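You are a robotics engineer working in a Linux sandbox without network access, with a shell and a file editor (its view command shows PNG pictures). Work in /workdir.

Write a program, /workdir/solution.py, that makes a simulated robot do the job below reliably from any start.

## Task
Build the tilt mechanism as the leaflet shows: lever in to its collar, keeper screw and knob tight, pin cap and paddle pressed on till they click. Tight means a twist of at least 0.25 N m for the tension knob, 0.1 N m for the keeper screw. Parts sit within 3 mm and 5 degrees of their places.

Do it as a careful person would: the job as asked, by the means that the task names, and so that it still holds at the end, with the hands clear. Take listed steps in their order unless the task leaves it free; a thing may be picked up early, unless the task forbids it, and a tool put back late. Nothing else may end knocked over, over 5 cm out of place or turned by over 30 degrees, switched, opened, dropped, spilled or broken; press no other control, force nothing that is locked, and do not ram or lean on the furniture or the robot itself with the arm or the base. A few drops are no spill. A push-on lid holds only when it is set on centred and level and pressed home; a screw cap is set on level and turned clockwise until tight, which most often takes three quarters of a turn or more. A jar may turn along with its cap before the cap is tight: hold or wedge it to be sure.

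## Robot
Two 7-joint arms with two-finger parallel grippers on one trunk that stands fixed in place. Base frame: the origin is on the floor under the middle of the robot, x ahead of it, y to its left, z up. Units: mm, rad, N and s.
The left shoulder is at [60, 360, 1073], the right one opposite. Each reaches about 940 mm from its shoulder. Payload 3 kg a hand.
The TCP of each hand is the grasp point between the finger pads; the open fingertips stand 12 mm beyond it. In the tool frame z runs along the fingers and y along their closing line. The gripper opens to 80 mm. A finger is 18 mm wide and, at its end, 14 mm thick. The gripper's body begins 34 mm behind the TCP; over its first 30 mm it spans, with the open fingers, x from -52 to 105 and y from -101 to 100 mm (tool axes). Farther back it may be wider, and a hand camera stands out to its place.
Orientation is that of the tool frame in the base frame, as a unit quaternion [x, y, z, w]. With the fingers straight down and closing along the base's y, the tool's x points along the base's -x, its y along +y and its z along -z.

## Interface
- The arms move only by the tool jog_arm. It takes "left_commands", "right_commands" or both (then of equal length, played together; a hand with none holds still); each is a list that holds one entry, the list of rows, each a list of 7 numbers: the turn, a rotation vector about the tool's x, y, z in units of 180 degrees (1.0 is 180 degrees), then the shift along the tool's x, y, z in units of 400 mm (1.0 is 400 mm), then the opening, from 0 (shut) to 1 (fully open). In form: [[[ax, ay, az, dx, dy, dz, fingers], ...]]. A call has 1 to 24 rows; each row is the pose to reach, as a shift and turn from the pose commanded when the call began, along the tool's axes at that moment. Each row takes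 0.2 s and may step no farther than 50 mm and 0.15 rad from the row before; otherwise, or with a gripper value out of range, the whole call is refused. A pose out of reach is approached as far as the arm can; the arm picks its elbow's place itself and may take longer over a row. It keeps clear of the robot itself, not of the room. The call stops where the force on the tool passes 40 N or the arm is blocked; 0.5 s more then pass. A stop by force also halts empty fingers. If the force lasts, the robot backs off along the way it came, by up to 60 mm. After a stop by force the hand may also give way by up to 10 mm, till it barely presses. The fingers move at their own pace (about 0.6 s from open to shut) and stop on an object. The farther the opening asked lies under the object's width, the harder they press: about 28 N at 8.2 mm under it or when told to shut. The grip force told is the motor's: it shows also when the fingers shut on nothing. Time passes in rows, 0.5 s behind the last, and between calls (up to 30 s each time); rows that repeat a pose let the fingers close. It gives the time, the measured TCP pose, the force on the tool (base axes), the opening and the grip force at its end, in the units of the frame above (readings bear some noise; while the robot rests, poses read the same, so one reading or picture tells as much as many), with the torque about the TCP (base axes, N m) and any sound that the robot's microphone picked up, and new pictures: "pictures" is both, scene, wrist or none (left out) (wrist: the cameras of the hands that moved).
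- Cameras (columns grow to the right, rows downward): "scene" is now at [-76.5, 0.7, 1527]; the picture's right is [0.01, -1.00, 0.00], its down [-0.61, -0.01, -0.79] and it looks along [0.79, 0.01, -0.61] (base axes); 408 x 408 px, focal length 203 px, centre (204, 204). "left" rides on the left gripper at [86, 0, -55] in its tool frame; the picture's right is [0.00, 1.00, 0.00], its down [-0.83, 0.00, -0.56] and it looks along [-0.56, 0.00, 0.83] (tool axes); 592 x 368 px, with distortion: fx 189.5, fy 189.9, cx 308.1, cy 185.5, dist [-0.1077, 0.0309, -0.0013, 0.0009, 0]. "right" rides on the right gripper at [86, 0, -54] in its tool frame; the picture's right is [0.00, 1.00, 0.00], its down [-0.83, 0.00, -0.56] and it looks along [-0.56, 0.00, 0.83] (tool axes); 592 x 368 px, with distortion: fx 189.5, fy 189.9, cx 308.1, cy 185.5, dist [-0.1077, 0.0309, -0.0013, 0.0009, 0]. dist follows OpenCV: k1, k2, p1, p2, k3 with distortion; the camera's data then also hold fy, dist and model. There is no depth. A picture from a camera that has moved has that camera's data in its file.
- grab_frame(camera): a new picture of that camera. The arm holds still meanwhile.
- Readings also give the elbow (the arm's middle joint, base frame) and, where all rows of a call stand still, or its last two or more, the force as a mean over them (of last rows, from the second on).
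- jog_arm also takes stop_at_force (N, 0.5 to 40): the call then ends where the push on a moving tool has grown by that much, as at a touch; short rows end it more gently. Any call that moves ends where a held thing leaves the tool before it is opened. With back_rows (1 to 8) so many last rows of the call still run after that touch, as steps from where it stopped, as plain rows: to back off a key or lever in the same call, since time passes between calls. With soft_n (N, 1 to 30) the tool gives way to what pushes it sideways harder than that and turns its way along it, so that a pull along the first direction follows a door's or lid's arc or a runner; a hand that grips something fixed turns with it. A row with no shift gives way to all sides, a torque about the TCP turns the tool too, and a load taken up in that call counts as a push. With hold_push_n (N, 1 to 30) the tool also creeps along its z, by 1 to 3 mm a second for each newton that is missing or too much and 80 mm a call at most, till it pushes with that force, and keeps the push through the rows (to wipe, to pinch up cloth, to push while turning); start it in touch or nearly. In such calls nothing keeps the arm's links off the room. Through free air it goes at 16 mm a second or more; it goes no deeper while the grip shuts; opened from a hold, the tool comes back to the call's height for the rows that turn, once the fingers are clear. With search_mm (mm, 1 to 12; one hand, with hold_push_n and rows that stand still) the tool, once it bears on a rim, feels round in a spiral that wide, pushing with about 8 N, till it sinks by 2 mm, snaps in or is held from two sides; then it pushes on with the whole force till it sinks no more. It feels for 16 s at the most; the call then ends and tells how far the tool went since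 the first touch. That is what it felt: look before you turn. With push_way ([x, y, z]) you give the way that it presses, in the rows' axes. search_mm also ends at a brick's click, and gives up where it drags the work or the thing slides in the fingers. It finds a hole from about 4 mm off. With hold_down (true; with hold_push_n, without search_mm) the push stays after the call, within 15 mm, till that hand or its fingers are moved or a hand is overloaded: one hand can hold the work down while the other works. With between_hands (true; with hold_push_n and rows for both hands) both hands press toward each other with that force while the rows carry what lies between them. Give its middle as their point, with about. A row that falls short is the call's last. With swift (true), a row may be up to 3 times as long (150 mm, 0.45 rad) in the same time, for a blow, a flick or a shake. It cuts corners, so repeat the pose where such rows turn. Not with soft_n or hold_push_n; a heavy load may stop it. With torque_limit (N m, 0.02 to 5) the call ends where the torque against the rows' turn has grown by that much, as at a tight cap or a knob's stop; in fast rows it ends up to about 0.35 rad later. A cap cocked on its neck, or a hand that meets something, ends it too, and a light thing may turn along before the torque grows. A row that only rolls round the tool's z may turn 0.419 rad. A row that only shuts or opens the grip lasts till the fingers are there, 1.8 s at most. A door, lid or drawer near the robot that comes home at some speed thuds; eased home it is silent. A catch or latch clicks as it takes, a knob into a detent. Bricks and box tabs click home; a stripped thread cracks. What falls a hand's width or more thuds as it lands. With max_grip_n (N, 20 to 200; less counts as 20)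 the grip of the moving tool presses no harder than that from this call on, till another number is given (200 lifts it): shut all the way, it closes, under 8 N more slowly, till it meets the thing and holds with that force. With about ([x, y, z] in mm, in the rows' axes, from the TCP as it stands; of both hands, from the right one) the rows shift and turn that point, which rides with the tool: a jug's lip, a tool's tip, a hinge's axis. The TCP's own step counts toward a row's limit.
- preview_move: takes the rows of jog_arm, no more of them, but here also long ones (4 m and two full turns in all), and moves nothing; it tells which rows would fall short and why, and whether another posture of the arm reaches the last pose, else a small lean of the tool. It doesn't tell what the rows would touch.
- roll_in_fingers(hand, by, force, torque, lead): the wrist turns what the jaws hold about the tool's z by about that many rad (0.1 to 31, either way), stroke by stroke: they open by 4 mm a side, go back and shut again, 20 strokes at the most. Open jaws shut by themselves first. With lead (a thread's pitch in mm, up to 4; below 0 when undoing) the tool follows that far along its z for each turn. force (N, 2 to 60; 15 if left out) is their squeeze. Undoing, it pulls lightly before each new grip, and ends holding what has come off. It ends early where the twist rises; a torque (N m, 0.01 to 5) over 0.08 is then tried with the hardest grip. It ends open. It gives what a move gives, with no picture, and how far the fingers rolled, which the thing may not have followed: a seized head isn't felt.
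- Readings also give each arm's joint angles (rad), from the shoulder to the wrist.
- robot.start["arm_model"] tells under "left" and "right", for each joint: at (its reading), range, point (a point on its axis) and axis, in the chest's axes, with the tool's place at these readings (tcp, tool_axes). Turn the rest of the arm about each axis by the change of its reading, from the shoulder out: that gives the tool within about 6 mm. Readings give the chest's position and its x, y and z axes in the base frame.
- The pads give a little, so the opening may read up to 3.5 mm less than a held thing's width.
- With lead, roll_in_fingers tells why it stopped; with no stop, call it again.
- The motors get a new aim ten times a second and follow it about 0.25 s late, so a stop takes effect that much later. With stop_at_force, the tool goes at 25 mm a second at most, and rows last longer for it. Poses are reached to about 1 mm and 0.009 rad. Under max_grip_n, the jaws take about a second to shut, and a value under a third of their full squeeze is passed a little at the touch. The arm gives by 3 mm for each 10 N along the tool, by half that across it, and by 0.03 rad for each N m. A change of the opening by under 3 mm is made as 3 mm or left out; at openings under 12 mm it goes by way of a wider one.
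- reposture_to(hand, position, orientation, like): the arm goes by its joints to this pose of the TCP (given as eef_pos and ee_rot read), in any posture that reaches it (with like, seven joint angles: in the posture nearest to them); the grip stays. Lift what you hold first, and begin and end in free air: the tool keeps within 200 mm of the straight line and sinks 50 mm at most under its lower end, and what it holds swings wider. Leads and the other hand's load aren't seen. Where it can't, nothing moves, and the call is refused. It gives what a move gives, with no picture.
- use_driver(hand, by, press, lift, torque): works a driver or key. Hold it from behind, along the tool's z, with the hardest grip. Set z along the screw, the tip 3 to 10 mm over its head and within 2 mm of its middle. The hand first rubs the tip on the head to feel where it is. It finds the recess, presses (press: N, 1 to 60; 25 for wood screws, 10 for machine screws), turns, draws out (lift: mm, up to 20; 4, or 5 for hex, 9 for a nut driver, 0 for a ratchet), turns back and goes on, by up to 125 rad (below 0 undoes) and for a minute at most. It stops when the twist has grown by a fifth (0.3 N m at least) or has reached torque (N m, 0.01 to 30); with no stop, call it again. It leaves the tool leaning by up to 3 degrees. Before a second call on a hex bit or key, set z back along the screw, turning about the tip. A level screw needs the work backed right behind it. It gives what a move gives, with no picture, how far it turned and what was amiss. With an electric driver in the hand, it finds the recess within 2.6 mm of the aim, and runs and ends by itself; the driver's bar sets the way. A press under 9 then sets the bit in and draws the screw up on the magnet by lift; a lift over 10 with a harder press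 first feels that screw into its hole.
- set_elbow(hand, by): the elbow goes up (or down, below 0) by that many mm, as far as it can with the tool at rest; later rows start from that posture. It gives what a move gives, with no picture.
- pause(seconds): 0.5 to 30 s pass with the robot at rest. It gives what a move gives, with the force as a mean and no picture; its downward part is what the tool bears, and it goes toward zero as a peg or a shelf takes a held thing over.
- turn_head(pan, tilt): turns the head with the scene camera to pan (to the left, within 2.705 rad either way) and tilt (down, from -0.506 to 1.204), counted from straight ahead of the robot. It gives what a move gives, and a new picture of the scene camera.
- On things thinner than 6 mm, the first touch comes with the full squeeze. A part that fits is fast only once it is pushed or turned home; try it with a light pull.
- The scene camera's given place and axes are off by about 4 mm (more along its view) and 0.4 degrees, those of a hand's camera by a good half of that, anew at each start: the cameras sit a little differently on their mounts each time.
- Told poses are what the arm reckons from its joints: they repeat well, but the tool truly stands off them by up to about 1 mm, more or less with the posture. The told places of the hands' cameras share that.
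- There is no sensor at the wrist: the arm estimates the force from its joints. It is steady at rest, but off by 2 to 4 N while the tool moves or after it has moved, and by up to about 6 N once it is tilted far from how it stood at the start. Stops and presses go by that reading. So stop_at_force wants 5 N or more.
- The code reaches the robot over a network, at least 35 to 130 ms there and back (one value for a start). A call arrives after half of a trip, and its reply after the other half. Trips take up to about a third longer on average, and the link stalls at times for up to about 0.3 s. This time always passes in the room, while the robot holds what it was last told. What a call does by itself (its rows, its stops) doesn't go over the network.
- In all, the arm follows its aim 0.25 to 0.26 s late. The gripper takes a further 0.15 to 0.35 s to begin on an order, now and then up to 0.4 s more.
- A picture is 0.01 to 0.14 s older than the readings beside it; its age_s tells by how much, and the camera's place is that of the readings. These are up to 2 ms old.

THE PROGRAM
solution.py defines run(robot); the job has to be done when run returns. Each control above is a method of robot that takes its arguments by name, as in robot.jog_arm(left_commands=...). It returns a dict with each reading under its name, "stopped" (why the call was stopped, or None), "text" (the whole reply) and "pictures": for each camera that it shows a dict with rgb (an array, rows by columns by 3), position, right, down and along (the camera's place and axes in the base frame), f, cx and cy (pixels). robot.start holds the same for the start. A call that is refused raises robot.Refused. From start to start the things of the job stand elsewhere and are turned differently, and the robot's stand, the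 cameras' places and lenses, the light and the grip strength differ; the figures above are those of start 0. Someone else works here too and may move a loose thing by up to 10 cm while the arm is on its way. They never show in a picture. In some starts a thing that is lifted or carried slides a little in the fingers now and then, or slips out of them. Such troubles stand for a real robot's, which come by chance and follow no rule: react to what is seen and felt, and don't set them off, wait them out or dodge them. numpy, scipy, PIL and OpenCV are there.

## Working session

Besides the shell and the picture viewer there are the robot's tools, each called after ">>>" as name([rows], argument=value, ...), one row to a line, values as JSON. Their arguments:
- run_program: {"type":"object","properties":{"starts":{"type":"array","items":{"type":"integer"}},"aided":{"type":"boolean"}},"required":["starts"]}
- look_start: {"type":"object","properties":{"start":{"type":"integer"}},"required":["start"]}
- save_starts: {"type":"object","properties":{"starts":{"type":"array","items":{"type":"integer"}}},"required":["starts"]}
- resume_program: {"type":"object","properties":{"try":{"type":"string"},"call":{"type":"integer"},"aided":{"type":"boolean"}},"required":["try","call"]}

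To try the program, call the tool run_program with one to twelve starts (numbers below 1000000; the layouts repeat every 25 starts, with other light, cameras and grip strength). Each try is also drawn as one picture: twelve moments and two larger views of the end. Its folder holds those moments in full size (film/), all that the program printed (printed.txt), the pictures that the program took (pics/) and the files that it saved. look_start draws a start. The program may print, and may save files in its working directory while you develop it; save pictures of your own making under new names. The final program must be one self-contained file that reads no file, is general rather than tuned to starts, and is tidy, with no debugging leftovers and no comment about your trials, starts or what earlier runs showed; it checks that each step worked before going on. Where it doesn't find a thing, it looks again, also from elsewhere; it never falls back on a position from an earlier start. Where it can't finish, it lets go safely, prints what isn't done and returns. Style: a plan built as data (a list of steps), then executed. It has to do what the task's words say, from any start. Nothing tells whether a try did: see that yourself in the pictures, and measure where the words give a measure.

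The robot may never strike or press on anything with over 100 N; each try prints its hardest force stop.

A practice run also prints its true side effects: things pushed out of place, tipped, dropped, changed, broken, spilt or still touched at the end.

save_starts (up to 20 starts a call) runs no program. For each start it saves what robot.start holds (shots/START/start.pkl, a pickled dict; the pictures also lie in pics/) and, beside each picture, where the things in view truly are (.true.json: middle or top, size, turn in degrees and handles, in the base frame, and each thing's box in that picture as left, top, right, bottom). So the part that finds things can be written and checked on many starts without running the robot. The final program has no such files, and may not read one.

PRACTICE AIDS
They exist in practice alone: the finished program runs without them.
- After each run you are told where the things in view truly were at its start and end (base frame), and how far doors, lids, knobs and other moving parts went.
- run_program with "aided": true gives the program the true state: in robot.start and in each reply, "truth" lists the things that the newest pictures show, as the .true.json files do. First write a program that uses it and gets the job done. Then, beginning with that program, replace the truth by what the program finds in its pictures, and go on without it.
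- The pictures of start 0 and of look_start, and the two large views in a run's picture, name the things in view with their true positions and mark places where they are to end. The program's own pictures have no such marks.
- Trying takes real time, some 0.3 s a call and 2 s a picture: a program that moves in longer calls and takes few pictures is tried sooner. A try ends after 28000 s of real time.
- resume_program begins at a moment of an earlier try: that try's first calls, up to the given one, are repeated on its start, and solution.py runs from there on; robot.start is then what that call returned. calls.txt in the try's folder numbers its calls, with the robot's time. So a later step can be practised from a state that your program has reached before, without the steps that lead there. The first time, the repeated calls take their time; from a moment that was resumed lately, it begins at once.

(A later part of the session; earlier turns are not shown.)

```bash
cd /workdir; cat src/g_moves.py src/b_parts.py
```

```text
# ---------------------------------------------------------------- choosing grips, picking up and setting down

@dataclass(eq=False)
class Place:
    """Where a part is taken or let go."""
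    pose: np.ndarray
    shifts: np.ndarray  # from that pose to where the part comes from, in the base frame
    play: float  # how much wider than the part the fingers stand
    leans: tuple = (0,)  # how far the part may lean when it is let go, as shares of the angle at which it would fall over
    scoops: list = field(default_factory=list)  # further grips for the part as it lies here
    rated: dict = field(default_factory=dict)


@dataclass
class Move:
    cost: float
    hand: Hand
    name: str
    grip: Grip
    source: np.ndarray  # the part's pose, turned as the grip wants it
    target: Place


def on_floor(pose):
    return Place(pose, np.outer((0, 20, 50), Z), 12)


def in_seat(bench, name):
    seat, way = bench.seat(name), np.array(PARTS[name].way, float)
    return Place(seat, np.linspace(way[-1], way[0], 3) @ seat[:3, :3].T, 8)


def slid(tool, step):
    """The tool moved by as much of the step as lets the open fingers slide past what is between them."""
    return shift(step - tool[:3, 1] * (tool[:3, 1] @ step)) @ tool


def leaning(name, pose, grip, share):
    """The part tipped so that the hand stands more upright, by a share of the angle at which it would fall over."""
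    corners, middle = apply(pose, SHAPES[name].corners), apply(pose, SHAPES[name].middle)
    side, feet = unit((pose @ grip.pose)[:3, 2] * (1, 1, 0) + 1e-6 * X), corners[corners[:, 2] < corners[:, 2].min() + 1]
    edge = feet[(feet @ side).argmax()]
    degrees = share * np.clip(np.degrees(np.arctan2((edge - middle) @ side, middle[2] - edge[2])), 0, 56)
    return grounded(name, about(pose, edge, turn(np.cross(Z, side), degrees)), edge[2] + 0.22 * degrees)


def access(bench, hand, name, grip, place, cloud):
    """The cost of having a part in the grip at the place, and its pose there with the best of its turns."""
    if (hand, grip) not in place.rated:
        turned = [place.pose @ spin for spin in PARTS[name].turns]
        for share in place.leans:
            poses = [leaning(name, pose, grip, share) if share else pose for pose in turned]
            ways = [[slid(pose @ grip.pose, step) for step in place.shifts] for pose in poses]
            ways = [[way[0], way[0] @ shift(0, 0, -40), *way[1:]] for way in ways]
            slant = [grip.rough * 2 * (1 + way[0][2, 2] + 2 * abs(way[0][2, 1])) for way in ways]
            best, cost = bench.rate(hand, ways, grip.width + min(place.play, grip.play), cloud, slant)
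            place.rated[hand, grip] = cost + 4 * share, None if best is None else poses[best]
            if best is not None:
                break
    return place.rated[hand, grip]


def from_above(name, grip, place):
    """Whether the hand would come anywhere near from above."""
    return ((place.pose[2, :3] @ PARTS[name].turns[:, :3, :3]) @ grip.pose[:3, 2]).min() < 0.8 * place.leans[-1] - 0.2


def transfer(bench, hands, name, source, target, rough, cloud):
    """The cheapest move of a part from one place to another, or None."""
    best, same_side_up = None, (source.pose[2, :3] @ PARTS[name].turns[:, :3, :3] @ target.pose[2, :3]).max() > 0.8
    for grip, hand in itertools.product(sorted(PARTS[name].grips + source.scoops * int(same_side_up), key=lambda g: g.cost), hands):
        if best and best.cost < grip.cost + 1.5:
            break
        if grip.hand not in (None, hand.name):
            continue
        if grip.rough and not (rough and from_above(name, grip, source) and from_above(name, grip, target)):
            continue
        cost = grip.cost
        for place in sorted((source, target), key=lambda p: -len(p.rated)):
            cost += access(bench, hand, name, grip, place, cloud)[0] if cost < np.inf else 0
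        if cost < (best.cost if best else np.inf):
            best = Move(cost, hand, name, grip, source.rated[hand, grip][1], target)
    return best


def scoops(bench, name, cloud):
    """Rough grips on a small part from whichever side has room; it may turn as the fingers close."""
    pose, shape, hand, found = bench.poses[name], SHAPES[name], bench.left, []
    corners, cloud = apply(pose, shape.corners), cloud[norm(cloud - pose[:3, 3]) < 330]
    centre = (corners.min(0) + corners.max(0)) / 2
    for yaw, pitch, x in itertools.product(range(0, 360, 15), (0, -15, 15, -30, 30, -45), (0, 4, -4, 7, -7)):
        tool = turn(Z, yaw) @ turn(Y, pitch) @ DOWN
        across = (corners - centre) @ tool[:3, 1]
        width = np.ptp(across)
        tool = shift(centre) @ tool @ shift(x, (across.min() + across.max()) / 2, -9.6)
        rise = max(1 - bench.headroom(hand.shape(width + 8), tool), 0)
        tool = shift(0, 0, rise) @ tool
        room = min(gap(hand.shape(width + 8), shift(0, 0, up) @ tool, cloud) for up in (0, 20))
        if rise < 0.15 * np.ptp(corners[:, 2]) and room > 1 and hand.shape(width + 8).distance(apply(inv(tool), corners)).min() > 1:
            cost = 2 + abs(pitch) / 15 + abs(x) / 4 + 2 * width / shape.size.min() + 4 / (room + 1)
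            found.append(Grip(inv(pose) @ tool, width, cost, True, width - shape.size.min() / 2, 8 + 4 * (room > 4)))
    return sorted(found, key=lambda grip: grip.cost)[:80]


def free_spots(bench, name):
    """Spots that are free and away from the work; roomy, near ones on the side of the part's hand come first."""
    spots = apply(bench.board, list(itertools.product(range(-150, 61, 10), range(-550, 551, 10), [0])))
    spots[:, 2] = floor(bench.board, spots)
    radius = np.ptp(apply(resting(name, *PARTS[name].rests[0]), SHAPES[name].corners), axis=0)[:2].min() / 2
    room = np.minimum(cKDTree(bench.points(name)[:, :2]).query(spots[:, :2])[0], np.abs(beyond(bench.board, spots)) + 15) - radius
    across = np.maximum(-bench.hand_for(name).side * spots[:, 1] + spots[:, 0] - 760, 0)
    merit = np.minimum(room, 70) - 0.08 * norm(spots - bench.middle(name)) - 0.5 * across
    merit[(room < 24) | (norm(spots - (bench.board @ WORK)[:3, 3]) < 190 + radius)] = -np.inf
    for _ in range(6):
        if merit.max() > -np.inf:
            spot = spots[merit.argmax()]
            merit[norm(spots - spot) < 60] = -np.inf
            yield spot


def free_poses(bench, name, spot, rests):
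    """The poses in which a part can lie at the spot."""
    shape, cloud = SHAPES[name], bench.points(name)
    for rest in rests:
        for yaw in range(0, 1 if PARTS[name].spin < 180 and abs(rest[0]) == 90 else 360, 30):
            pose = shift(spot) @ turn(Z, yaw) @ resting(name, *rest)
            if gap(shape, pose, cloud) > 15 and np.ptp(floor(bench.board, apply(pose, shape.corners), -4)) == 0:
                yield pose


def routes(bench, name, source, onward, poses, cloud):
    """Yields the cheapest first move of the routes that stop over at one, two, three of the poses; None where there is none."""
    own, stations, goals, rough = bench.hand_for(name), [on_floor(pose) for pose in poses], [(onward, 0)], False
    while True:
        reached = {}
        for station, (goal, rest) in itertools.product(stations, goals):
            move = station not in reached and transfer(bench, [own], name, station, goal or station, rough, cloud)
            if move:
                reached[station] = move.cost + rest
        goals = [(replace(station, leans=(0, 0.5, 0.8), rated={}), rest) for station, rest in sorted(reached.items(), key=lambda r: r[1])]
        moves = ((transfer(bench, [own, own.other], name, source, goal, True, cloud), rest) for goal, rest in goals)
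        moves = itertools.islice((replace(move, cost=move.cost + rest) for move, rest in moves if move), 6)
        yield min(moves, key=lambda move: move.cost, default=None)
        stations, rough = [station for station in stations if station not in reached], True


def stopover(bench, name, onward, cloud):
    """The first of the fewest moves after which a part's own hand can take it to the onward place; or None."""
    source = replace(on_floor(bench.poses[name]), scoops=scoops(bench, name, cloud) if name in PEBBLES else [])
    for place, hands, rough in [(source, bench.hands, True)] + [(onward, [bench.hand_for(name)], False)] * bool(onward):
        if not transfer(bench, hands, name, place, place, rough, cloud):
            return None
    proper, others = ([routes(bench, name, source, onward, free_poses(bench, name, spot, rests), cloud) for spot in free_spots(bench, name)]
                      for rests in (PARTS[name].rests[:1], PARTS[name].rests))
    return next(filter(None, map(next, proper + others[:3] * 3)), None)


def pick(bench, move):
    """Looks once more from right above, takes the part and lifts it."""
    hand, name, grip = move.hand, move.name, move.grip
    bench.park(hand.other)
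    bench.travel(hand, slid(move.source @ grip.pose, 50 * Z), grip.width + grip.play)
    found = Evidence([hand.look()], bench.board, bench.things(name)).refit(name, move.source)
    if found.support < 0.1:
        hand.barred.append(move.source @ grip.pose)
        bench.vain[name].append(bench.middle(name))
        raise Trouble(f"the {name} is no longer where it was")
    bench.poses[name], tool = found.pose, found.pose @ grip.pose
    bench.homes.setdefault(name, found.pose)
    hand.feel(slid(tool, 40 * Z), slid(tool, 8 * Z), step=5)
    hand.feel(tool)
    arrived = norm(hand.pose[:3, 3] - tool[:3, 3]) < 2.5
    if arrived:
        hand.fingers(grip.squeeze)
    if not (arrived and hand.bears(grip)):
        hand.barred.append(tool)
        hand.fingers(grip.width + grip.play)
        hand.feel(slid(hand.aim, 50 * Z), force=12, step=5)
        raise Trouble(f"the {hand.name} hand did not get hold of the {name}")
    x, _, z = (inv(tool) @ hand.pose)[:3, 3]
    hand.held, hand.move, hand.grip = name, replace(move, source=found.pose), replace(grip, pose=grip.pose @ shift(x, 0, z))
    del bench.poses[name]
    hand.line(shift(0, 0, 25) @ hand.aim, step=6)
    if not hand.bears(grip):
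        raise Trouble(f"the {name} did not stay in the {hand.name} hand")


def approach(bench, hand, place):
    """Carries the load to where its way into the place begins; returns the turn that it has there."""
    cost, pose = access(bench, hand, hand.held, hand.move.grip, replace(place, rated={}), bench.cloud(hand))
    if cost == np.inf:
        raise Trouble(f"there is no room to place the {hand.held}")
    bench.travel(hand, shift(place.shifts[-1]) @ pose @ hand.grip.pose)
    return inv(place.pose) @ pose


def let_go(hand):
    hand.fingers(hand.grip.width + min(hand.grip.play, 8))
    hand.held = hand.grip = None
    hand.feel(hand.aim @ shift(0, 0, -45), force=12, step=5)


def set_down(bench, hand, place):
    name = hand.held
    spin = approach(bench, hand, replace(place, shifts=place.shifts[:2]))
    check_load(bench, hand, hand.look())
    hand.feel(shift(0, 0, -4) @ place.pose @ spin @ hand.grip.pose, force=10 if name == "plate" else 5)
    bench.poses[name] = place.pose
    let_go(hand)


def movable(bench, *but):
    return [name for name in ("stop", "housing", "cap", "spring", "sleeve", "knob", "keeper", "screw", "paddle")
            if name in bench.poses and name not in but]


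def direct_move(bench, name, target, hands, gone=()):
    """The move that takes a part straight to the target if the things named in gone were away, or None."""
    return transfer(bench, hands, name, on_floor(bench.poses[name]), replace(target, rated={}), False, bench.points(name, *gone))


def next_move(bench, name, target, hands, gone=()):
    """The move that takes a part to the target, else one that brings it to a better place first; or None."""
    loose = bench.points(name, "plate", "board", *bench.mounted, *gone)
    if target and min(gap(SHAPES[name], shift(step) @ target.pose, loose) for step in target.shifts) < 2:
        return None
    direct = target and direct_move(bench, name, target, hands, gone)
    leans = PARTS[name].rests[0] == UPRIGHT and 6 < angle(bench.poses[name][:3, 2], Z) < 45
    if direct and not leans and direct.hand.failures(direct.source @ direct.grip.pose) < 2:
        return direct
    return stopover(bench, name, target and replace(target, rated={}), bench.points(name, *gone)) or direct


def in_the_way(bench, name, target, hands, waiting, planner):
    """The part without which, and without the nearer ones, the planner finds a move; or None."""
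    ends = [bench.middle(name)] + ([target.pose[:3, 3]] if target else [])
    others = sorted(movable(bench, name, *waiting), key=lambda other: norm(bench.middle(other) - ends).min())[:4]
    if planner is next_move and "gas lift" in set(bench.poses) - {name, *waiting}:  # last, as it may roll outside its cradle
        others.append("gas lift")
    return next((other for i, other in enumerate(others) if planner(bench, name, target, hands, others[:i + 1])), None)


def fetch(bench, name, target=None, waiting=()):
    """Takes a part in a grip that suits the target or, without one, some free place; returns the move.

    Where no grip does, the part or its neighbours are moved first.
    """
    for _ in range(6):
        locate(bench, name)
        hands = bench.hands if name == "plate" else [bench.hand_for(name)]
        move, blocker = next_move(bench, name, target, hands), None
        if not move or (target and move.grip.cost >= AWKWARD):
            blocker = in_the_way(bench, name, target, hands, waiting, direct_move if move else next_move)
        if blocker and (not move or next_move(bench, blocker, None, ())):
            set_aside(bench, blocker, (name, *waiting))
            continue
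        if not move:
            break
        pick(bench, move)
        if not target or move.target.pose is target.pose:
            return move
        set_down(bench, move.hand, move.target)
    bench.vain[name].append(bench.middle(name))
    raise Trouble(f"there is no way to take the {name}")


def set_aside(bench, name, waiting=()):
    move = fetch(bench, name, waiting=waiting)
    set_down(bench, move.hand, move.target)


# ---------------------------------------------------------------- the parts: how they look, lie, are held and go in

@dataclass(eq=False)
class Grip:
    pose: np.ndarray  # the tool in the part's frame
    width: float
    cost: float = 0
    rough: bool = False  # good only for moving the part to a better place
    doubt: float = 0  # how much narrower than width the part may turn out between the fingers
    play: float = 12  # how much wider the fingers stand as they come down
    squeeze: float = 0  # the opening asked to hold the part
    hand: str = None  # the only hand that may use it


@dataclass
class Part:
    hand: str
    paints: list  # colours, each with the range of z that has it
    rests: list  # how it may lie: the slope of its z and its spin about it; the proper way comes first
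    spin: float  # it is the same when turned about its z by this much
    grips: list
    way: list = ()  # the shifts from its seat through which it goes in
    home: float = 3  # how far short of the way's last point it may stop
    plain: float = 0.3  # the least share of its edges that shows when it is in its seat
    cradle: np.ndarray = None  # where the board keeps it
    pace: float = 2  # its step into the seat, in mm a row
    push: float = 9  # the force at which it counts as held up on its way in
    stray: tuple = (X, Y)  # the ways in which it may be off when it is held up, the likelier one first
    give: float = 0  # how much farther short it may stop after each try to the side

    @cached_property
    def turns(self):
        return np.array([turn(Z, degrees) for degrees in np.arange(0, 360, self.spin)])


def grips(z, width, pitches, spins=(0,), at=(0, 0), x=0, back=0, cost=0, **kind):
    """Grips across a part at the height z, the first pitch and spin being the best. Pitch 0 is from its top."""
    return [Grip(shift(*at, z) @ turn(Z, spin) @ turn(Y, pitch) @ DOWN @ shift(x, 0, -back), width,
                 cost + 0.7 * i + 0.1 * j, **kind) for i, pitch in enumerate(pitches) for j, spin in enumerate(spins)]


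def any_way(name, closing, width, centres, backs=(9,), xs=(0,)):
    """Rough grips from all round a closing line; of each kind of value the first is the best."""
    hand, cloud = gripper_shape(width + 7), SHAPES[name].cloud
    found = [Grip(shift(centre) @ swing(Y, sign * unit(closing)) @ turn(Y, pitch) @ DOWN @ shift(x, 0, -back), width, AWKWARD + i + j + k, True, 2, 7)
             for (i, centre), (j, back), (k, x) in itertools.product(*map(enumerate, (centres, backs, xs)))
             for sign in (1, -1)[:1 + (PARTS[name].spin == 360)] for pitch in range(0, 360, 15)]
    return [grip for grip in found if hand.distance(apply(inv(grip.pose), cloud)).min() > 1]


def along(*heights):
    return np.outer(heights, Z)


def straight(start, end=0):
    return [(0, 0, start), (0, 0, end)]


def lowest(name, pose):
    return apply(pose, SHAPES[name].corners)[:, 2].min()


def grounded(name, pose, height):
    return shift(0, 0, height - lowest(name, pose)) @ pose


def resting(name, slope, spin):
    """The pose of a part that lies on a floor at the origin."""
    pose = turn(Y, 90 - slope) @ turn(Z, spin)
    return grounded(name, shift(-apply(pose, SHAPES[name].middle)) @ pose, 0)


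DRIVER = "screwdriver"
PEBBLES = ("stop", "cap", "washer", "knob", "keeper", "screw")  # small and solid enough to be taken from any side
AWKWARD = 7  # grips of this cost are the last resort
UPRIGHT, LYING, INVERTED, SIDES = (90, 0), (0, 0), (-90, 0), [(0, 90), (0, -90), (0, 180)]
DARK, GREY = [("dark", 0, 999)], [("grey", 0, 999)]
SOFT = {"squeeze": 18.8, "doubt": 2}
TUMBLED = (45, -45, 60, -60, 90, -90, 135, -135)

# In the order in which they are looked for: what is easy to tell comes first.
PARTS = {
    "plate": Part("left", [("dark", 19, 21)], [UPRIGHT], 360,
                  grips(55, 66, (0, -12, 12, -24, 24), (0, 180), at=(-5, 0))),
    "gas lift": Part("right", [("grey", 0, 85), ("dark", 85, 200)], [LYING], 7.5,
                     grips(128, 49, (90, -90)) + grips(137, 49, (90, -90), cost=1.5), straight(36), 8, stray=(2 * X, 2 * Y), cradle=frame(-Y, (-78, -140, 28))),
    "housing": Part("left", DARK, [UPRIGHT, *SIDES, INVERTED, (-49, 0), (-38, 180)], 360,
                    grips(66, 39, (0,), (90, 270, 75, 105, 255, 285), at=(SOCKET, 0))
                    + grips(68, 39, (-15, -28, 15), (90, 270), at=(SOCKET, 0), cost=1)
                    + grips(68, 39, (0, -15, -28), (45, 135, 225, 315, 0, 180), at=(SOCKET, 0), cost=2, rough=True)
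                    + grips(69, 39, TUMBLED[:4], (90, 270), at=(SOCKET, 0), cost=4), straight(68), plain=0.17, stray=(1.3 * Y, 0.6 * Y)),
    DRIVER: Part("right", [("red", 104, 126), ("dark", 126, 192)], [(4, 0)], 7.5,
                 grips(149, 33, (-107, -100), back=8, hand="right") + grips(149, 33, (-105, -98), back=11, cost=3, play=7, hand="right")
                 + grips(180, 33, (60, 50), back=8, hand="left") + grips(180, 33, (-60, -50), (180,), back=8, hand="left")),
    "paddle": Part("right", DARK, [LYING, (0, 90)], 180,
                   grips(12, 15, (90, 75), (0, 5, -5, 7, -7), back=9)
                   + grips(55, 42.6, (90, -90, 75, -75), back=8, cost=2, rough=True), straight(30), 12, 0.2),
    "lever": Part("right", DARK, [(-2, 0)], 7.5, grips(118, 7.6, (90, 75), back=6.5) + grips(118, 7.6, (90, -90), back=9.5, cost=2),
                  straight(86), 2, 0.4, stray=(2.8 * X, 1.6 * Y), cradle=frame(-Y, (-139, -80, 14))),
    "pin": Part("left", GREY, [(3, 0)], 15, grips(85, 15.8, (-50, -60, -70), x=-5.7, back=8.7)
                + grips(50, 7.8, (-90, 90), back=8, cost=2, rough=True), straight(90), 4, 0.35, stray=(2 * X, 1.4 * Y), cradle=frame(Y, (-134, 275.3, 14))),
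    "washer": Part("left", GREY, [UPRIGHT], 15, grips(11, 34.2, (0,)) + grips(13.4, 34.2, (0,), cost=2), straight(24), 6,
                   cradle=shift(-5, 325, 7)),
    "stop": Part("left", [("red", 0, 99)], [UPRIGHT, LYING], 7.5,
                 grips(15, 22, (0,), **SOFT) + grips(16.3, 22, (-15, -28, 15), cost=1, rough=True, **SOFT)
                 + grips(7, 22, (60, -60, 90), back=7, cost=3, rough=True, **SOFT), straight(50), 8),
    "cap": Part("right", [("orange", 0, 99)], [UPRIGHT, LYING, INVERTED], 15,
                grips(17, 16.8, (-28,)) + grips(16.5, 16.8, (0, -15, 15), cost=1, rough=True)
                + grips(11, 16.8, (-75, -60), back=9, cost=3) + grips(9, 16.8, (60, 90), back=9, cost=4, rough=True)
                + grips(-0.3, 16.8, (152, -152, 160, -160), cost=4, rough=True), straight(22), 6, 0.36),
    "keeper": Part("right", GREY, [UPRIGHT, *SIDES, INVERTED, (56, 0), (-54, 0)], 360,
                   grips(38, 25.3, (-10, -20, -30), (-90,), at=(-13.5, 0)) + grips(38, 25.3, (10, 20), (90,), at=(-13.5, 0), cost=2)
                   + grips(36, 15.2, (0, -20, 20), (0, 180), at=(-13.5, 0), cost=2, rough=True)
                   + grips(33, 25.3, (-60, 60, -90, 90), (-90, 90), at=(-13.5, 0), back=9, cost=4, rough=True),
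                   [(0, 1.5, 26), (0, 1.5, 9), (0, 0, 6), (0, 0, 0)], 2.6, 0.4, pace=1.2, stray=(1.5 * Y, 0.8 * X)),
    "sleeve": Part("left", GREY, [UPRIGHT, LYING], 15,
                   grips(36, 46, (0, -15, -28, 15)) + grips(26, 46, TUMBLED, back=6, cost=3), straight(64), 8),
    "spring": Part("left", GREY, [UPRIGHT, LYING], 15,
                   grips(36, 34, (0, -15, -28, 15)) + grips(28, 34, TUMBLED, back=4, cost=3), straight(64), 2.5),
    "knob": Part("left", DARK, [UPRIGHT, LYING, INVERTED], 15,
                 grips(32, 52.5, (0,), doubt=2) + grips(34, 52.5, (-15, -28, 15), cost=1, rough=True, doubt=2)
                 + grips(28, 52.5, TUMBLED, back=7, cost=3, rough=True, doubt=2), straight(20, 10), 2.5, 0.13),
    "screw": Part("right", [("speck", 0, 99)], [(14, 0), INVERTED], 15,
                  grips(13.4, 9.6, (76,), x=5.5, back=8.3)
                  + [grip for x in (0, 5, -5) for grip in grips(5, 4.7, (155, 180, 205), x=x, back=6.5, cost=2 + abs(x), rough=True)],
                  [(0.3, 0, 17), (0.3, 0, 10), (0, 0, 7)], 1, pace=0.8, push=6, stray=(0.8 * Y, 0.8 * X), give=0.2),
}

# For parts that have fallen awkwardly: the closing line, the width, and where the pads may lie.
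ASIDE = (0, 5, -5)
for part_name, *pinch in [
        ("gas lift", Y, 49, along(124, 108, 140), (2, 8)),
        ("housing", Y, 57.6, [(-30, 0, 30), (-30, 0, 14), (-30, 0, 42), (-55, 0, 30), (-6, 0, 30)], (2, 10)),
        ("housing", X, 39, [(SOCKET, 0, 68)], (4, 9)),
        ("housing", Z, 50.7, [(-4, 0, 25.3), (-4, 18, 25.3), (-4, -18, 25.3)], (4,)),
        (DRIVER, Y, 33, along(149, 175, 125), (8, 3)),
        ("paddle", Y, 15, along(12)),
        ("paddle", Y, 42.6, along(55)),
        ("paddle", X, 15.4, along(55, 68, 12), (2, 10)),
        ("lever", Y, 7.6, along(118, 95, 145, 60, 170, 35), (9.5,), ASIDE),
        ("pin", Y, 7.8, along(60, 40, 20), (9.5,), ASIDE),
        ("pin", Y, 15.8, along(85), (9,), ASIDE),
        ("stop", Y, 22, along(7, 11), (9,), ASIDE),
        ("cap", Y, 16.8, along(9, 13, 4), (9,), ASIDE),
        ("keeper", Y, 15.2, [(-13.5, 0, 30)], (4, 10), ASIDE),
        ("keeper", X, 25.3, [(-13.5, 0, 33)], (9,), ASIDE),
        ("sleeve", Y, 46, along(26, 10), (4, 9)),
        ("spring", Y, 34, along(28, 11), (4, 9)),
        ("knob", Y, 52.5, along(28, 14), (4, 9)),
        ("screw", Y, 9.6, along(13.4), (9.6,), ASIDE)]:
    PARTS[part_name].grips += any_way(part_name, *pinch)
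```

```bash
cd /workdir; cat src/h_steps.py
```

```text
# ---------------------------------------------------------------- the steps

KNOB_LEAD = 1.5
SLID_OUT = 182.5  # the screwdriver's tip should be no farther from the left hand's grasp point
STROKE_LEAD = 0.75  # how far the keeper screw sinks in one stroke
DRIVEN = (-3.8, 0.5)  # between these heights over the driven screw's top the screwdriver's tip is in its recess
LOOSE = 5.5  # and below this one it may be in the recess of the screw that is not yet driven
PRESSES = (8, 14, 20, 25, 29, 33, 36, 42, 50)
NUDGES = [np.zeros(3)] * 2 + [apply(turn(Z, degrees), (size, 0, 0)) for size, degrees in
                              ((1, 0), (1, 180), (1, 90), (1, 270), (2, 45), (2, 225), (2, 135), (2, 315), (2.5, 180), (2.5, 0))]
# The screwdriver's pose as it passes from hand to hand, and the left hand's grips from behind.
# The two hands close crosswise, so that each one's pads true up what the other's leave free.
MEETING = frame((0, 4, 3), (680, -130, 920))
FROM_BEHIND, FROM_ASIDE = grips(180, 29.2, (0,), (90, 270)), PARTS[DRIVER].grips[:2]
# Where the left hand holds against the push of the right one.
BACKINGS = {"cap": SEATS["pin"] @ shift(0, 0, 91.5), "paddle": frame(Y, (LEVER_HOLE[0], 33, 36))}


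def clear_ground(bench, poses):
    """Moves aside what stands where the plate is to come."""
    for name in movable(bench):
        if min(gap(SHAPES["plate"], pose, apply(bench.pose(name), SHAPES[name].cloud)) for pose in poses) < 9:
            set_aside(bench, name)


def hold_board(bench, hand):
    """Presses the board down with the shut fingers; the push lasts till the hand is moved."""
    spots = apply(bench.board, list(itertools.product((-150, -110, -70, -30), hand.side * np.arange(260, 440, 35), [17])))
    ways = [[shift(spot + up * Z) @ turn(Z, roll) @ DOWN for up in (0, 70)] for spot in spots for roll in (0, 45, -45, 90, -90)]
    best, _ = bench.rate(hand, ways, 0, bench.cloud(hand), tight=6)
    if best is None:
        raise Trouble("there is no room to hold the board")
    bench.travel(hand, ways[best][1], 0)
    hand.feel(shift(0, 0, -8) @ ways[best][0], step=3)
    hand.rows([hand.aim] * 6, hold_push_n=20, hold_down=True)


def draw_plate(bench):
    """Hooks the shut fingers behind the nearer cheek and draws the plate toward the robot."""
    plate = bench.poses["plate"]
    toward = -np.sign(plate[0, 1]) * plate[:3, 1]
    pull = toward * np.clip(plate[0, 3] - 790, 30, 90)
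    clear_ground(bench, [shift(share * pull) @ plate for share in (0.5, 1)])
    hooks = [shift(10 * toward) @ plate @ shift(-5, 0, 52) @ turn(Z, 90 * np.sign(plate[0, 1])) @ turn(Y, pitch) @ DOWN
             for pitch in (-15, -22, -29)]
    rated = [(*bench.rate(hand, [[hook, shift(0, 0, 40) @ hook] for hook in hooks], 0, bench.points()), hand) for hand in bench.hands]
    best, _, hand = min(rated, key=lambda r: r[1])
    if best is None:
        raise Trouble("the plate is out of reach")
    bench.park(hand)
    hold_board(bench, hand.other)
    bench.travel(hand, shift(0, 0, 40) @ hooks[best], 0)
    if not hand.feel(hooks[best], step=4):
        hand.feel(shift(pull + 10 * toward + 14 * Z) @ hooks[best], force=36, step=5)
    hand.feel(shift(-6 * toward) @ hand.aim, shift(0, 0, 40) @ hand.aim, force=15, step=5)
    hand.other.line(shift(0, 0, 30) @ hand.other.aim, step=6)


def bring_plate(bench):
    work = bench.board @ WORK
    clear_ground(bench, [work])
    if "plate" not in bench.poses:
        locate(bench, "plate")
    if apart(bench.poses["plate"], work) > 6:
        if not direct_move(bench, "plate", on_floor(work), bench.hands, movable(bench)):
            draw_plate(bench)
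            withdraw(bench)
            survey(bench)  # the board may have slid along
        hand = fetch(bench, "plate", on_floor(work)).hand
        set_down(bench, hand, on_floor(work))
    sight_plate(bench, bench.left)
    if apart(bench.poses["plate"], work) > 10:
        raise Trouble("the plate is not at the place for the work")


def bring(bench, name):
    """Fetches a part and holds it before its seat; returns the turn that it has there."""
    hand = bench.hand_for(name)
    if bench.watcher is not hand:
        sight_plate(bench, hand)
    fetch(bench, name, in_seat(bench, name))
    return approach(bench, hand, in_seat(bench, name))


def take_aim(bench, hand):
    """Measures the load and, where enough of it shows, the plate in one picture."""
    shot = hand.look()
    shot.blockers.append((hand.other.shape(), hand.other.pose))
    if hand.held != DRIVER:
        check_load(bench, hand, shot)
    found = fit_plate(bench, bench.poses["plate"], [shot], 1.5, (4, 3, 2, 1.5))
    if found.support > 0.3 and found.count > 100:
        bench.poses["plate"] = found.pose


def insert(bench, hand, spin):
    """Slides the load into its seat by feel; where it bears on something, tries a little to the sides."""
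    name, part = hand.held, PARTS[hand.held]
    take_aim(bench, hand)
    seat, way = bench.seat(name), np.array(part.way, float)
    at = lambda point: seat @ shift(point) @ spin @ hand.grip.pose
    hand.feel(at(way[0]))
    depth = way[0, 2]
    for count, nudge in enumerate(NUDGES):
        ahead = [(*way[np.abs(way[:, 2] - depth).argmin(), :2], depth), *way[way[:, 2] < depth], way[-1] - 3 * Z]
        hand.feel(*(at(point + nudge[:2] @ part.stray) for point in ahead), force=part.push if count else 6, step=part.pace)
        if not hand.bears(hand.grip):
            raise Trouble(f"the {name} has left the fingers")
        depth = (inv(seat) @ bench.pose(name))[2, 3]
        if depth - way[-1, 2] <= part.home + count * part.give:
            bench.mounted[name] = inv(bench.poses["plate"]) @ seat @ shift(way[-1])
            return
        hand.line(shift(4 * seat[:3, 2]) @ hand.aim, step=4)
        depth += 4
    hand.feel(shift((way[0, 2] - depth) * seat[:3, 2]) @ hand.aim, force=20, step=4)
    raise Trouble(f"the {name} does not go in")


def mount(bench, name):
    hand = bench.hand_for(name)
    if name not in bench.mounted:
        insert(bench, hand, bring(bench, name))
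        let_go(hand)
    check_seat(bench, hand, name)


def set_screw(bench, name):
    mount(bench, name)
    check_seat(bench, bench.right, "keeper")


def touch(bench, hand, spot):
    """Sets the shut fingertips against a spot whose z points out of it; returns the force read before the touch."""
    pitches = [(pitch, spin) for pitch in (-28, -40, -55, 40, 55) for spin in range(0, 360, 15)]
    tips = [turn(Z, spin) @ turn(Y, pitch) @ DOWN @ shift(9.2 * np.sign(pitch), 0, -12.4) for pitch, spin in pitches]
    ways = [[spot @ shift(0, 0, out) @ tip for out in (4, 10, 20)] for tip in tips]
    best, _ = bench.rate(hand, ways, 0, bench.cloud(hand), [abs(pitch) / 15 for pitch, _ in pitches], 0)
    if best is None:
        raise Trouble(f"the {hand.name} hand has no room to press")
    bench.travel(hand, ways[best][-1], 0)
    hand.feel(ways[best][0], step=4)
    idle = hand.force
    if not hand.feel(spot @ shift(0, 0, -8) @ tips[best], force=5, step=1):
        raise Trouble(f"the {hand.name} hand felt nothing to press on")
    return idle


def clicked(bench):
    return any("snap" in sound or "click" in sound for hand in bench.hands for sound in hand.sounds)


def squeeze(bench, idles):
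    """Presses with both hands across the plate, equally hard and harder step by step, till it clicks; then eases off."""
    left, right = bench.hands
    ways = [-hand.side * bench.poses["plate"][:3, 1] for hand in bench.hands]
    forces, out = (PRESSES[:5], 0) if right.held else (PRESSES, 12)
    for force in forces:
        goals = [shift(way * np.clip((force + (hand.force - idle) @ way) / 2.4, 0, 6)) @ hand.aim
                 for hand, way, idle in zip(bench.hands, ways, idles)]
        reply = left.rows([blend(left.aim, goals[0], 0.5), goals[0]], partner=[blend(right.aim, goals[1], 0.5), goals[1]])
        if clicked(bench) or reply["stopped"]:
            break
    eased = [[shift(share * ((hand.pose - hand.aim)[:3, 3] - out * way)) @ hand.aim for share in np.linspace(0, 1, 9)[1:]]
             for hand, way in zip(bench.hands, ways)]
    left.rows(eased[0], partner=eased[1])


def press_on(bench, name):
    """The right hand pushes a part on till it clicks, while the left one holds against it."""
    left, right = bench.hands
    if name == "paddle" and name not in bench.mounted:
        bench.mounted["lever"] = check_seat(bench, right, "lever")
    spin = None if name in bench.mounted else bring(bench, name)
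    if spin is not None:
        left.sounds, right.sounds = [], []
    if not clicked(bench):
        idle = touch(bench, left, bench.poses["plate"] @ BACKINGS[name])
        if spin is not None:
            own = right.force
            insert(bench, right, spin)
            if name == "cap" and not clicked(bench):  # let go too early, it may spring off
                squeeze(bench, (idle, own))
            let_go(right)
            if not clicked(bench) and seated(bench, name, [right.look()]) is None:
                left.feel(shift(15 * bench.poses["plate"][:3, 1]) @ left.aim, force=15, step=5)
                check_seat(bench, right, name)
                idle = touch(bench, left, bench.poses["plate"] @ BACKINGS[name])
        if not clicked(bench):
            squeeze(bench, (idle, touch(bench, right, bench.pose(name) @ shift(0, 0, SHAPES[name].size[2] + 2))))
        left.feel(shift(15 * bench.poses["plate"][:3, 1]) @ left.aim, force=15, step=5)
    check_seat(bench, right, name)
    if not clicked(bench):
        raise Trouble(f"the {name} has not clicked")


def screw_on_knob(bench):
    """Sets the knob on the stud and turns it till it is down and tight."""
    hand = bench.left
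    if "knob" in bench.mounted:
        grip, place = PARTS["knob"].grips[0], on_floor(bench.pose("knob"))
        cost, pose = access(bench, hand, "knob", grip, place, bench.cloud(hand, "knob"))
        if cost == np.inf:
            raise Trouble("there is no room to turn the knob")
        bench.travel(hand, shift(0, 0, 50) @ pose @ grip.pose, grip.width + 12)
        hand.feel(pose @ grip.pose, step=4)
    else:
        insert(bench, hand, bring(bench, "knob"))
        grip, hand.held, hand.grip = hand.grip, None, None
    to_go, tight = (bench.mounted["knob"] - SEATS["knob"])[2, 3], False
    for _ in range(8):
        reply = hand.work("roll_in_fingers", by=20, force=30, torque=0.4, lead=KNOB_LEAD)
        to_go, tight = to_go - reply["fingers rolled"] * KNOB_LEAD / (2 * np.pi), "twist" in (reply["stopped"] or "")
        if reply["stopped"] or to_go < -5:
            break
    if tight and to_go > 3.5:  # it has jammed on the way down
        hand.work("roll_in_fingers", by=-3, force=30, torque=1, lead=-KNOB_LEAD)
    bench.mounted["knob"] = SEATS["knob"] @ shift(0, 0, 0 if tight and to_go < 3.5 else np.clip(to_go, 5, 10))
    hand.asked = 0
    hand.fingers(grip.width + 10)
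    hand.feel(shift(0, 0, 45) @ hand.aim, force=12, step=5)
    if not (tight and to_go < 3.5):
        raise Trouble("the knob is not down and tight")
    check_seat(bench, hand, "knob")


def hand_over(bench, giver, choices):
    """Passes the screwdriver to the other hand, which takes it in one of the given grips."""
    taker = giver.other
    bench.park(taker)
    bench.travel(giver, MEETING @ giver.grip.pose)
    shots = [giver.look()]
    check_load(bench, giver, shots[0])
    ways = [[bench.pose(DRIVER) @ grip.pose @ shift(0, 0, -out) for out in (0, 25, 55)] for grip in choices]
    best, _ = bench.rate(taker, ways, 46, bench.cloud(taker), [grip.cost for grip in choices])
    if best is None:
        raise Trouble("there is no room to pass the screwdriver")
    bench.travel(taker, ways[best][-1], 46)
    shots.append(taker.look())
    shots[1].blockers.append((giver.shape(), giver.pose))
    pose = fit(SHAPES[DRIVER], bench.pose(DRIVER), shots, (1.5, 1.5, 1.5, 1, 1, 1)).pose
    for roll in (0, 7.5, -7.5, 15, -15, 0):  # the opening tells when the pads lie on the flats of the handle
        grip = replace(choices[best], pose=turn(Z, roll) @ choices[best].pose)
        taker.fingers(46)
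        if not taker.feel(pose @ grip.pose, force=8, step=5):
            taker.fingers(0)
        if not grip.width + 0.6 < taker.opening < 38:
            break
    if not taker.bears(grip):
        taker.fingers(46)
        taker.feel(ways[best][-1], force=15, step=5)
        raise Trouble(f"the {taker.name} hand did not get hold of the screwdriver")
    taker.held, taker.move, taker.grip = DRIVER, replace(giver.move, grip=grip), grip
    giver.grip = replace(giver.grip, width=38)
    let_go(giver)
    giver.line(giver.aim @ shift(0, 0, -50), step=15)
    bench.park(giver)


def sight_tip(hand):
    """Measures where the screwdriver's tip is: how far out by a touch on the board below, and how far aside by sight."""
    touched, length = hand.feel(shift(0, 0, -70) @ hand.aim, force=5), hand.pose[2, 3] - BOARD
    hand.line(shift(0, 0, 45) @ hand.aim, step=10)
    tip = find_tip(hand.look(), length) if touched and hand.bears(hand.grip) else None
    if tip is not None:
        hand.grip = replace(hand.grip, pose=shift(-hand.move.grip.pose[:3, 3]) @ hand.move.grip.pose @ swing(tip, Z) @ shift(-tip))
    return tip


def reseat(hand, tip):
    """Stands the screwdriver on its tip and brings the hand over it; with a soft grip, rocks the hand down the handle."""
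    hand.line(shift(0, 0, -35) @ hand.aim, step=10)
    hand.feel(shift(0, 0, -25) @ hand.aim, force=5)
    hand.line(hand.aim @ shift(tip[0], tip[1], 2), step=1.5)
    for _ in range(6):
        if tip[2] > SLID_OUT and hand.pose[2, 3] - BOARD > SLID_OUT - 4 and hand.bears(hand.grip):
            hand.rows([hand.aim @ turn(Y, 6 * np.sin(k * np.pi / 4)) for k in range(1, 17)], hold_push_n=20, max_grip_n=20)
    hand.rows([hand.aim] * 3, max_grip_n=200)
    hand.rise(12)


def true_up(bench, hand):
    """Finds the screwdriver's tip over a free spot, and reseats it if it points far aside or has slid out."""
    spots = apply(bench.board, list(itertools.product(range(-70, 1, 10), range(100, 390, 10), [0])))
    spot = spots[cKDTree(bench.points(DRIVER)[:, :2]).query(spots[:, :2])[0].argmax()]
    bench.park(hand.other)
    approach(bench, hand, Place(shift(spot), np.outer((20, 25), Z), 0))
    tip = sight_tip(hand)
    for _ in range(2):
        if tip is not None and (norm(tip[:2] / (7, 4)) > 1 or tip[2] > SLID_OUT):
            reseat(hand, tip)
            tip = sight_tip(hand)
    return tip is not None and norm(tip[:2]) < 12 and tip[2] < SLID_OUT + 6


def lay_driver(bench, hand):
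    """For a screwdriver that has slid down in the left hand: stands its tip on the board, leans it over and lets go."""
    spot = apply(bench.board, (-65, 220, 0))
    hand.grip = replace(hand.grip, pose=shift(0, 0, 216 - hand.grip.pose[2, 3]) @ hand.grip.pose, width=45)
    bench.park(hand.other)
    bench.travel(hand, shift(spot + 245 * Z) @ turn(Z, 90) @ DOWN)
    hand.feel(shift(0, 0, -90) @ hand.aim, force=5, step=3)
    hand.feel(*(about(shift(0, 0, 2) @ hand.aim, spot, turn(X, -degrees)) for degrees in range(5, 71, 5)), force=12, step=5)
    bench.poses[DRIVER] = shift(spot + 102 * Y) @ turn(Z, 90) @ resting(DRIVER, *PARTS[DRIVER].rests[0])
    let_go(hand)


def pick_driver(bench):
    """Ends with the screwdriver in the right hand; where that cannot get at it, the left one passes it over."""
    if fetch(bench, DRIVER, on_floor(MEETING)).hand is bench.left:
        hand_over(bench, bench.left, FROM_ASIDE)


def take_driver(bench):
    """Ends with the screwdriver held from behind by the left hand."""
    if bench.left.held != DRIVER:
        pick_driver(bench)
        lay = bench.right.move.source
        flats = inv(lay) @ frame(lay[:3, 2], lay[:3, 3])
        hand_over(bench, bench.right, [replace(grip, pose=flats @ grip.pose) for grip in FROM_BEHIND])
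    if not true_up(bench, bench.left):
        if bench.left.bears(bench.left.grip):
            return_driver(bench)
        raise Trouble("the screwdriver does not sit straight in the left hand")


def screw_top(bench):
    """The top of the keeper screw's head, once it is driven home."""
    return bench.seat("screw") @ shift(0, 0, SHAPES["screw"].size[2])


def stroke(bench, hand, stray):
    """Winds the screwdriver back, sets its tip on the screw, presses, turns it by three quarters and lifts it.

    stray is how far the tip has moved in the tool's frame since it was seen; the turn takes that back.
    Returns the tip's height over the driven screw's top, whether the screw bore a firm twist, and the new stray.
    """
    back = np.degrees(hand.arm.limits[6, 1] - 0.5 - hand.joints[6])
    shares = np.r_[np.linspace(0, 1, int(abs(back) / 18) + 2)[1:], 1]
    hand.rows([about(hand.aim, bench.pose(DRIVER)[:3, 3], turn(Z, share * back)) for share in shares], swift=True)
    take_aim(bench, hand)
    hand.aim, hand.doubt = hand.pose, np.zeros(2)
    spot, yaw = screw_top(bench)[:3, 3], heading(bench.pose(DRIVER))
    aimed = lambda: hand.aim @ inv(hand.grip.pose)
    turned = lambda: (yaw - heading(aimed()) + 30) % 360 - 30
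    at = lambda z, degrees: shift(*spot[:2], z) @ turn(Z, yaw - degrees) @ hand.grip.pose @ shift(stray * (degrees / 270 - 1))
    twist = lambda steps, **limit: hand.rows([at(aimed()[2, 3], turned() + step) for step in steps], hold_push_n=10, **limit)

    hand.feel(at(aimed()[2, 3] - 3, 0), at(spot[2] - 6, 0), force=5, step=1.5)
    twist([0] * 3)
    tight = False
    for _ in range(8):
        if tight or turned() > 260 or not hand.bears(hand.grip):
            break
        if twist(np.arange(4, 272 - turned(), 4)[:23], torque_limit=0.3)["stopped"] or hand.moment[2] > 0.3:
            twist([0, 0, 0, 3, 6, 9, 12, 12, 12])
            tight = hand.moment[2] > 0.4
    if tight:
        twist([-4, -8])
    height = bench.pose(DRIVER)[2, 3] - spot[2]
    take_aim(bench, hand)
    stray = 0.6 * np.r_[(screw_top(bench) - bench.pose(DRIVER))[:2, 3], 0] @ hand.pose[:3, :3]  # the rest springs back
    hand.rise(12)
    return height, tight, stray


def turn_down(bench, hand, stray):
    """Makes strokes while each one sinks by what the thread allows; returns how many, and whether the screw is tight."""
    before = None
    for count in itertools.count(1):
        height, tight, stray = stroke(bench, hand, stray)
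        gain, before = min(LOOSE - height, STROKE_LEAD) if count == 1 else before - height, height
        if not hand.bears(hand.grip):
            raise Trouble("the screwdriver has left the fingers")
        if tight or height < DRIVEN[0] or not 0.2 < gain / STROKE_LEAD < 2.2:
            return count, tight and DRIVEN[0] < height < DRIVEN[1]


def drive_screw(bench):
    """Turns the keeper screw in till it is down and tight. Where the strokes stop gaining, the tip is measured anew."""
    misses = 0
    while misses < 6:
        take_driver(bench)
        approach(bench, bench.left, Place(screw_top(bench), np.outer((12, 26), Z), 0))
        strokes, tight = turn_down(bench, bench.left, NUDGES[int(misses)])
        if tight:
            bench.mounted["screw"], bench.screw_tight = SEATS["screw"], True
            return bench.left.line(shift(0, 0, 25) @ bench.left.aim, step=10)
        misses += 1 if strokes < 3 else 0.2
    raise Trouble("the keeper screw is not down and tight")


def return_driver(bench):
    home = bench.homes.get(DRIVER)
    if home is None:
        return
    if bench.left.held == DRIVER:
        hand_over(bench, bench.left, FROM_ASIDE)
    else:
        pick_driver(bench)
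    places = [on_floor(shift(-nearer, 0, up) @ home) for nearer in (0, 8, 16, 24) for up in (0, 4)]  # it may have lain at the edge of reach
    costs = [access(bench, bench.right, DRIVER, bench.right.move.grip, place, bench.cloud(bench.right))[0] for place in places]
    set_down(bench, bench.right, places[np.argmin(costs + 0.7 * np.arange(len(places)))])
    locate(bench, DRIVER)
    there = bench.poses[DRIVER]
    if norm(bench.middle(DRIVER) - apply(home, SHAPES[DRIVER].middle)) > 38 or angle(there[:3, 2], home[:3, 2]) > 20:
        raise Trouble("the screwdriver is not back in its place")
    del bench.homes[DRIVER]


def withdraw(bench):
    for hand in bench.hands:
        bench.park(hand)


# ---------------------------------------------------------------- the plan

PLAN = [
    ("find the parts", survey),
    ("bring the plate within reach of both hands", bring_plate),
    ("calibrate the hand cameras on the plate", calibrate_cameras),
    ("set the rubber stop on its peg", mount, "stop"),
    ("lower the housing between the cheeks", mount, "housing"),
    ("push the pivot pin through", mount, "pin"),
    ("press the pin cap on", press_on, "cap"),
    ("set the spring over the stud", mount, "spring"),
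    ("set the sleeve over the spring", mount, "sleeve"),
    ("lay the washer on the spring", mount, "washer"),
    ("screw the tension knob on tight", screw_on_knob),
    ("push the lever in to its collar", mount, "lever"),
    ("set the keeper over the lever", mount, "keeper"),
    ("set the keeper screw in its hole", set_screw, "screw"),
    ("tighten the keeper screw", drive_screw),
    ("put the screwdriver back", return_driver),
    ("press the paddle on", press_on, "paddle"),
    ("stand the gas lift in the socket", mount, "gas lift"),
    ("take the hands away", withdraw),
]
TRIES = 7


def put_down(bench, hand):
    """Sets the load down where it came from, or else on a free spot."""
    name, cloud = hand.held, bench.cloud(hand)
    known = {"plate": [bench.board @ WORK], DRIVER: [bench.homes.get(DRIVER)]}.get(name, []) + [hand.move.source]
    free = (pose for spot in free_spots(bench, name) for pose in free_poses(bench, name, spot, PARTS[name].rests))
    for place in map(on_floor, itertools.chain(known, free)):
        if access(bench, hand, name, hand.move.grip, place, cloud)[0] < np.inf:
            return set_down(bench, hand, place)
    raise Trouble(f"there is no place to set the {name} down")


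def recover(bench):
    """After a trouble: notes what the hands have lost and sets down what they hold, except a screwdriver ready for use."""
    bench.watcher = None
    for hand in bench.hands:
        name = hand.held
        ready = name == DRIVER and hand.move.grip.pose[2, 2] < -0.99
        if hand.drift > 1.7 and name != "plate":
            bench.unwind(hand)
        if name and not hand.pinches():
            toppled = shift(bench.middle(name)) @ resting(name, *LYING)
            bench.poses[name] = grounded(name, toppled if ready else bench.pose(name), BOARD)
            hand.held = hand.grip = None
        elif name and not ready:
            put_down(bench, hand)
        elif name and not hand.bears(hand.grip):
            lay_driver(bench, hand)


def resume(bench, action):
    """Gets ready to try a step again; the keeper and its screw may have been upset as long as they are loose."""
    recover(bench)
    if action not in (drive_screw, return_driver) and bench.left.held:
        return_driver(bench)
    for name in ("keeper", "screw"):
        if name in bench.mounted and not bench.screw_tight:
            check_seat(bench, bench.right, name)


def attempt(bench, action, *arguments):
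    try:
        action(bench, *arguments)
        return True
    except Trouble as trouble:
        print(f"  trouble: {trouble}")
        return False


def give_up(bench, steps):
    for action in (recover, return_driver, withdraw):
        if "board" in bench.poses:
            any(attempt(bench, action) for _ in range(2))
    print("Not done: " + "; ".join(title for title, *_ in steps))


def run(robot):
    bench, index, failures, went_well = Bench(robot), 0, [0] * len(PLAN), True
    while index < len(PLAN):
        title, action, *part = PLAN[index]
        print(title)
        went_well = (went_well or attempt(bench, resume, action)) and attempt(bench, action, *part)
        failures[index] += not went_well
        if failures[index] == TRIES:
            return give_up(bench, PLAN[index:])
        undone = [i for i, (_, _, *part) in enumerate(PLAN[:index]) if part and part[0] not in bench.mounted]
        index = min(undone + [index + went_well])
    print("The tilt mechanism is built.")
```

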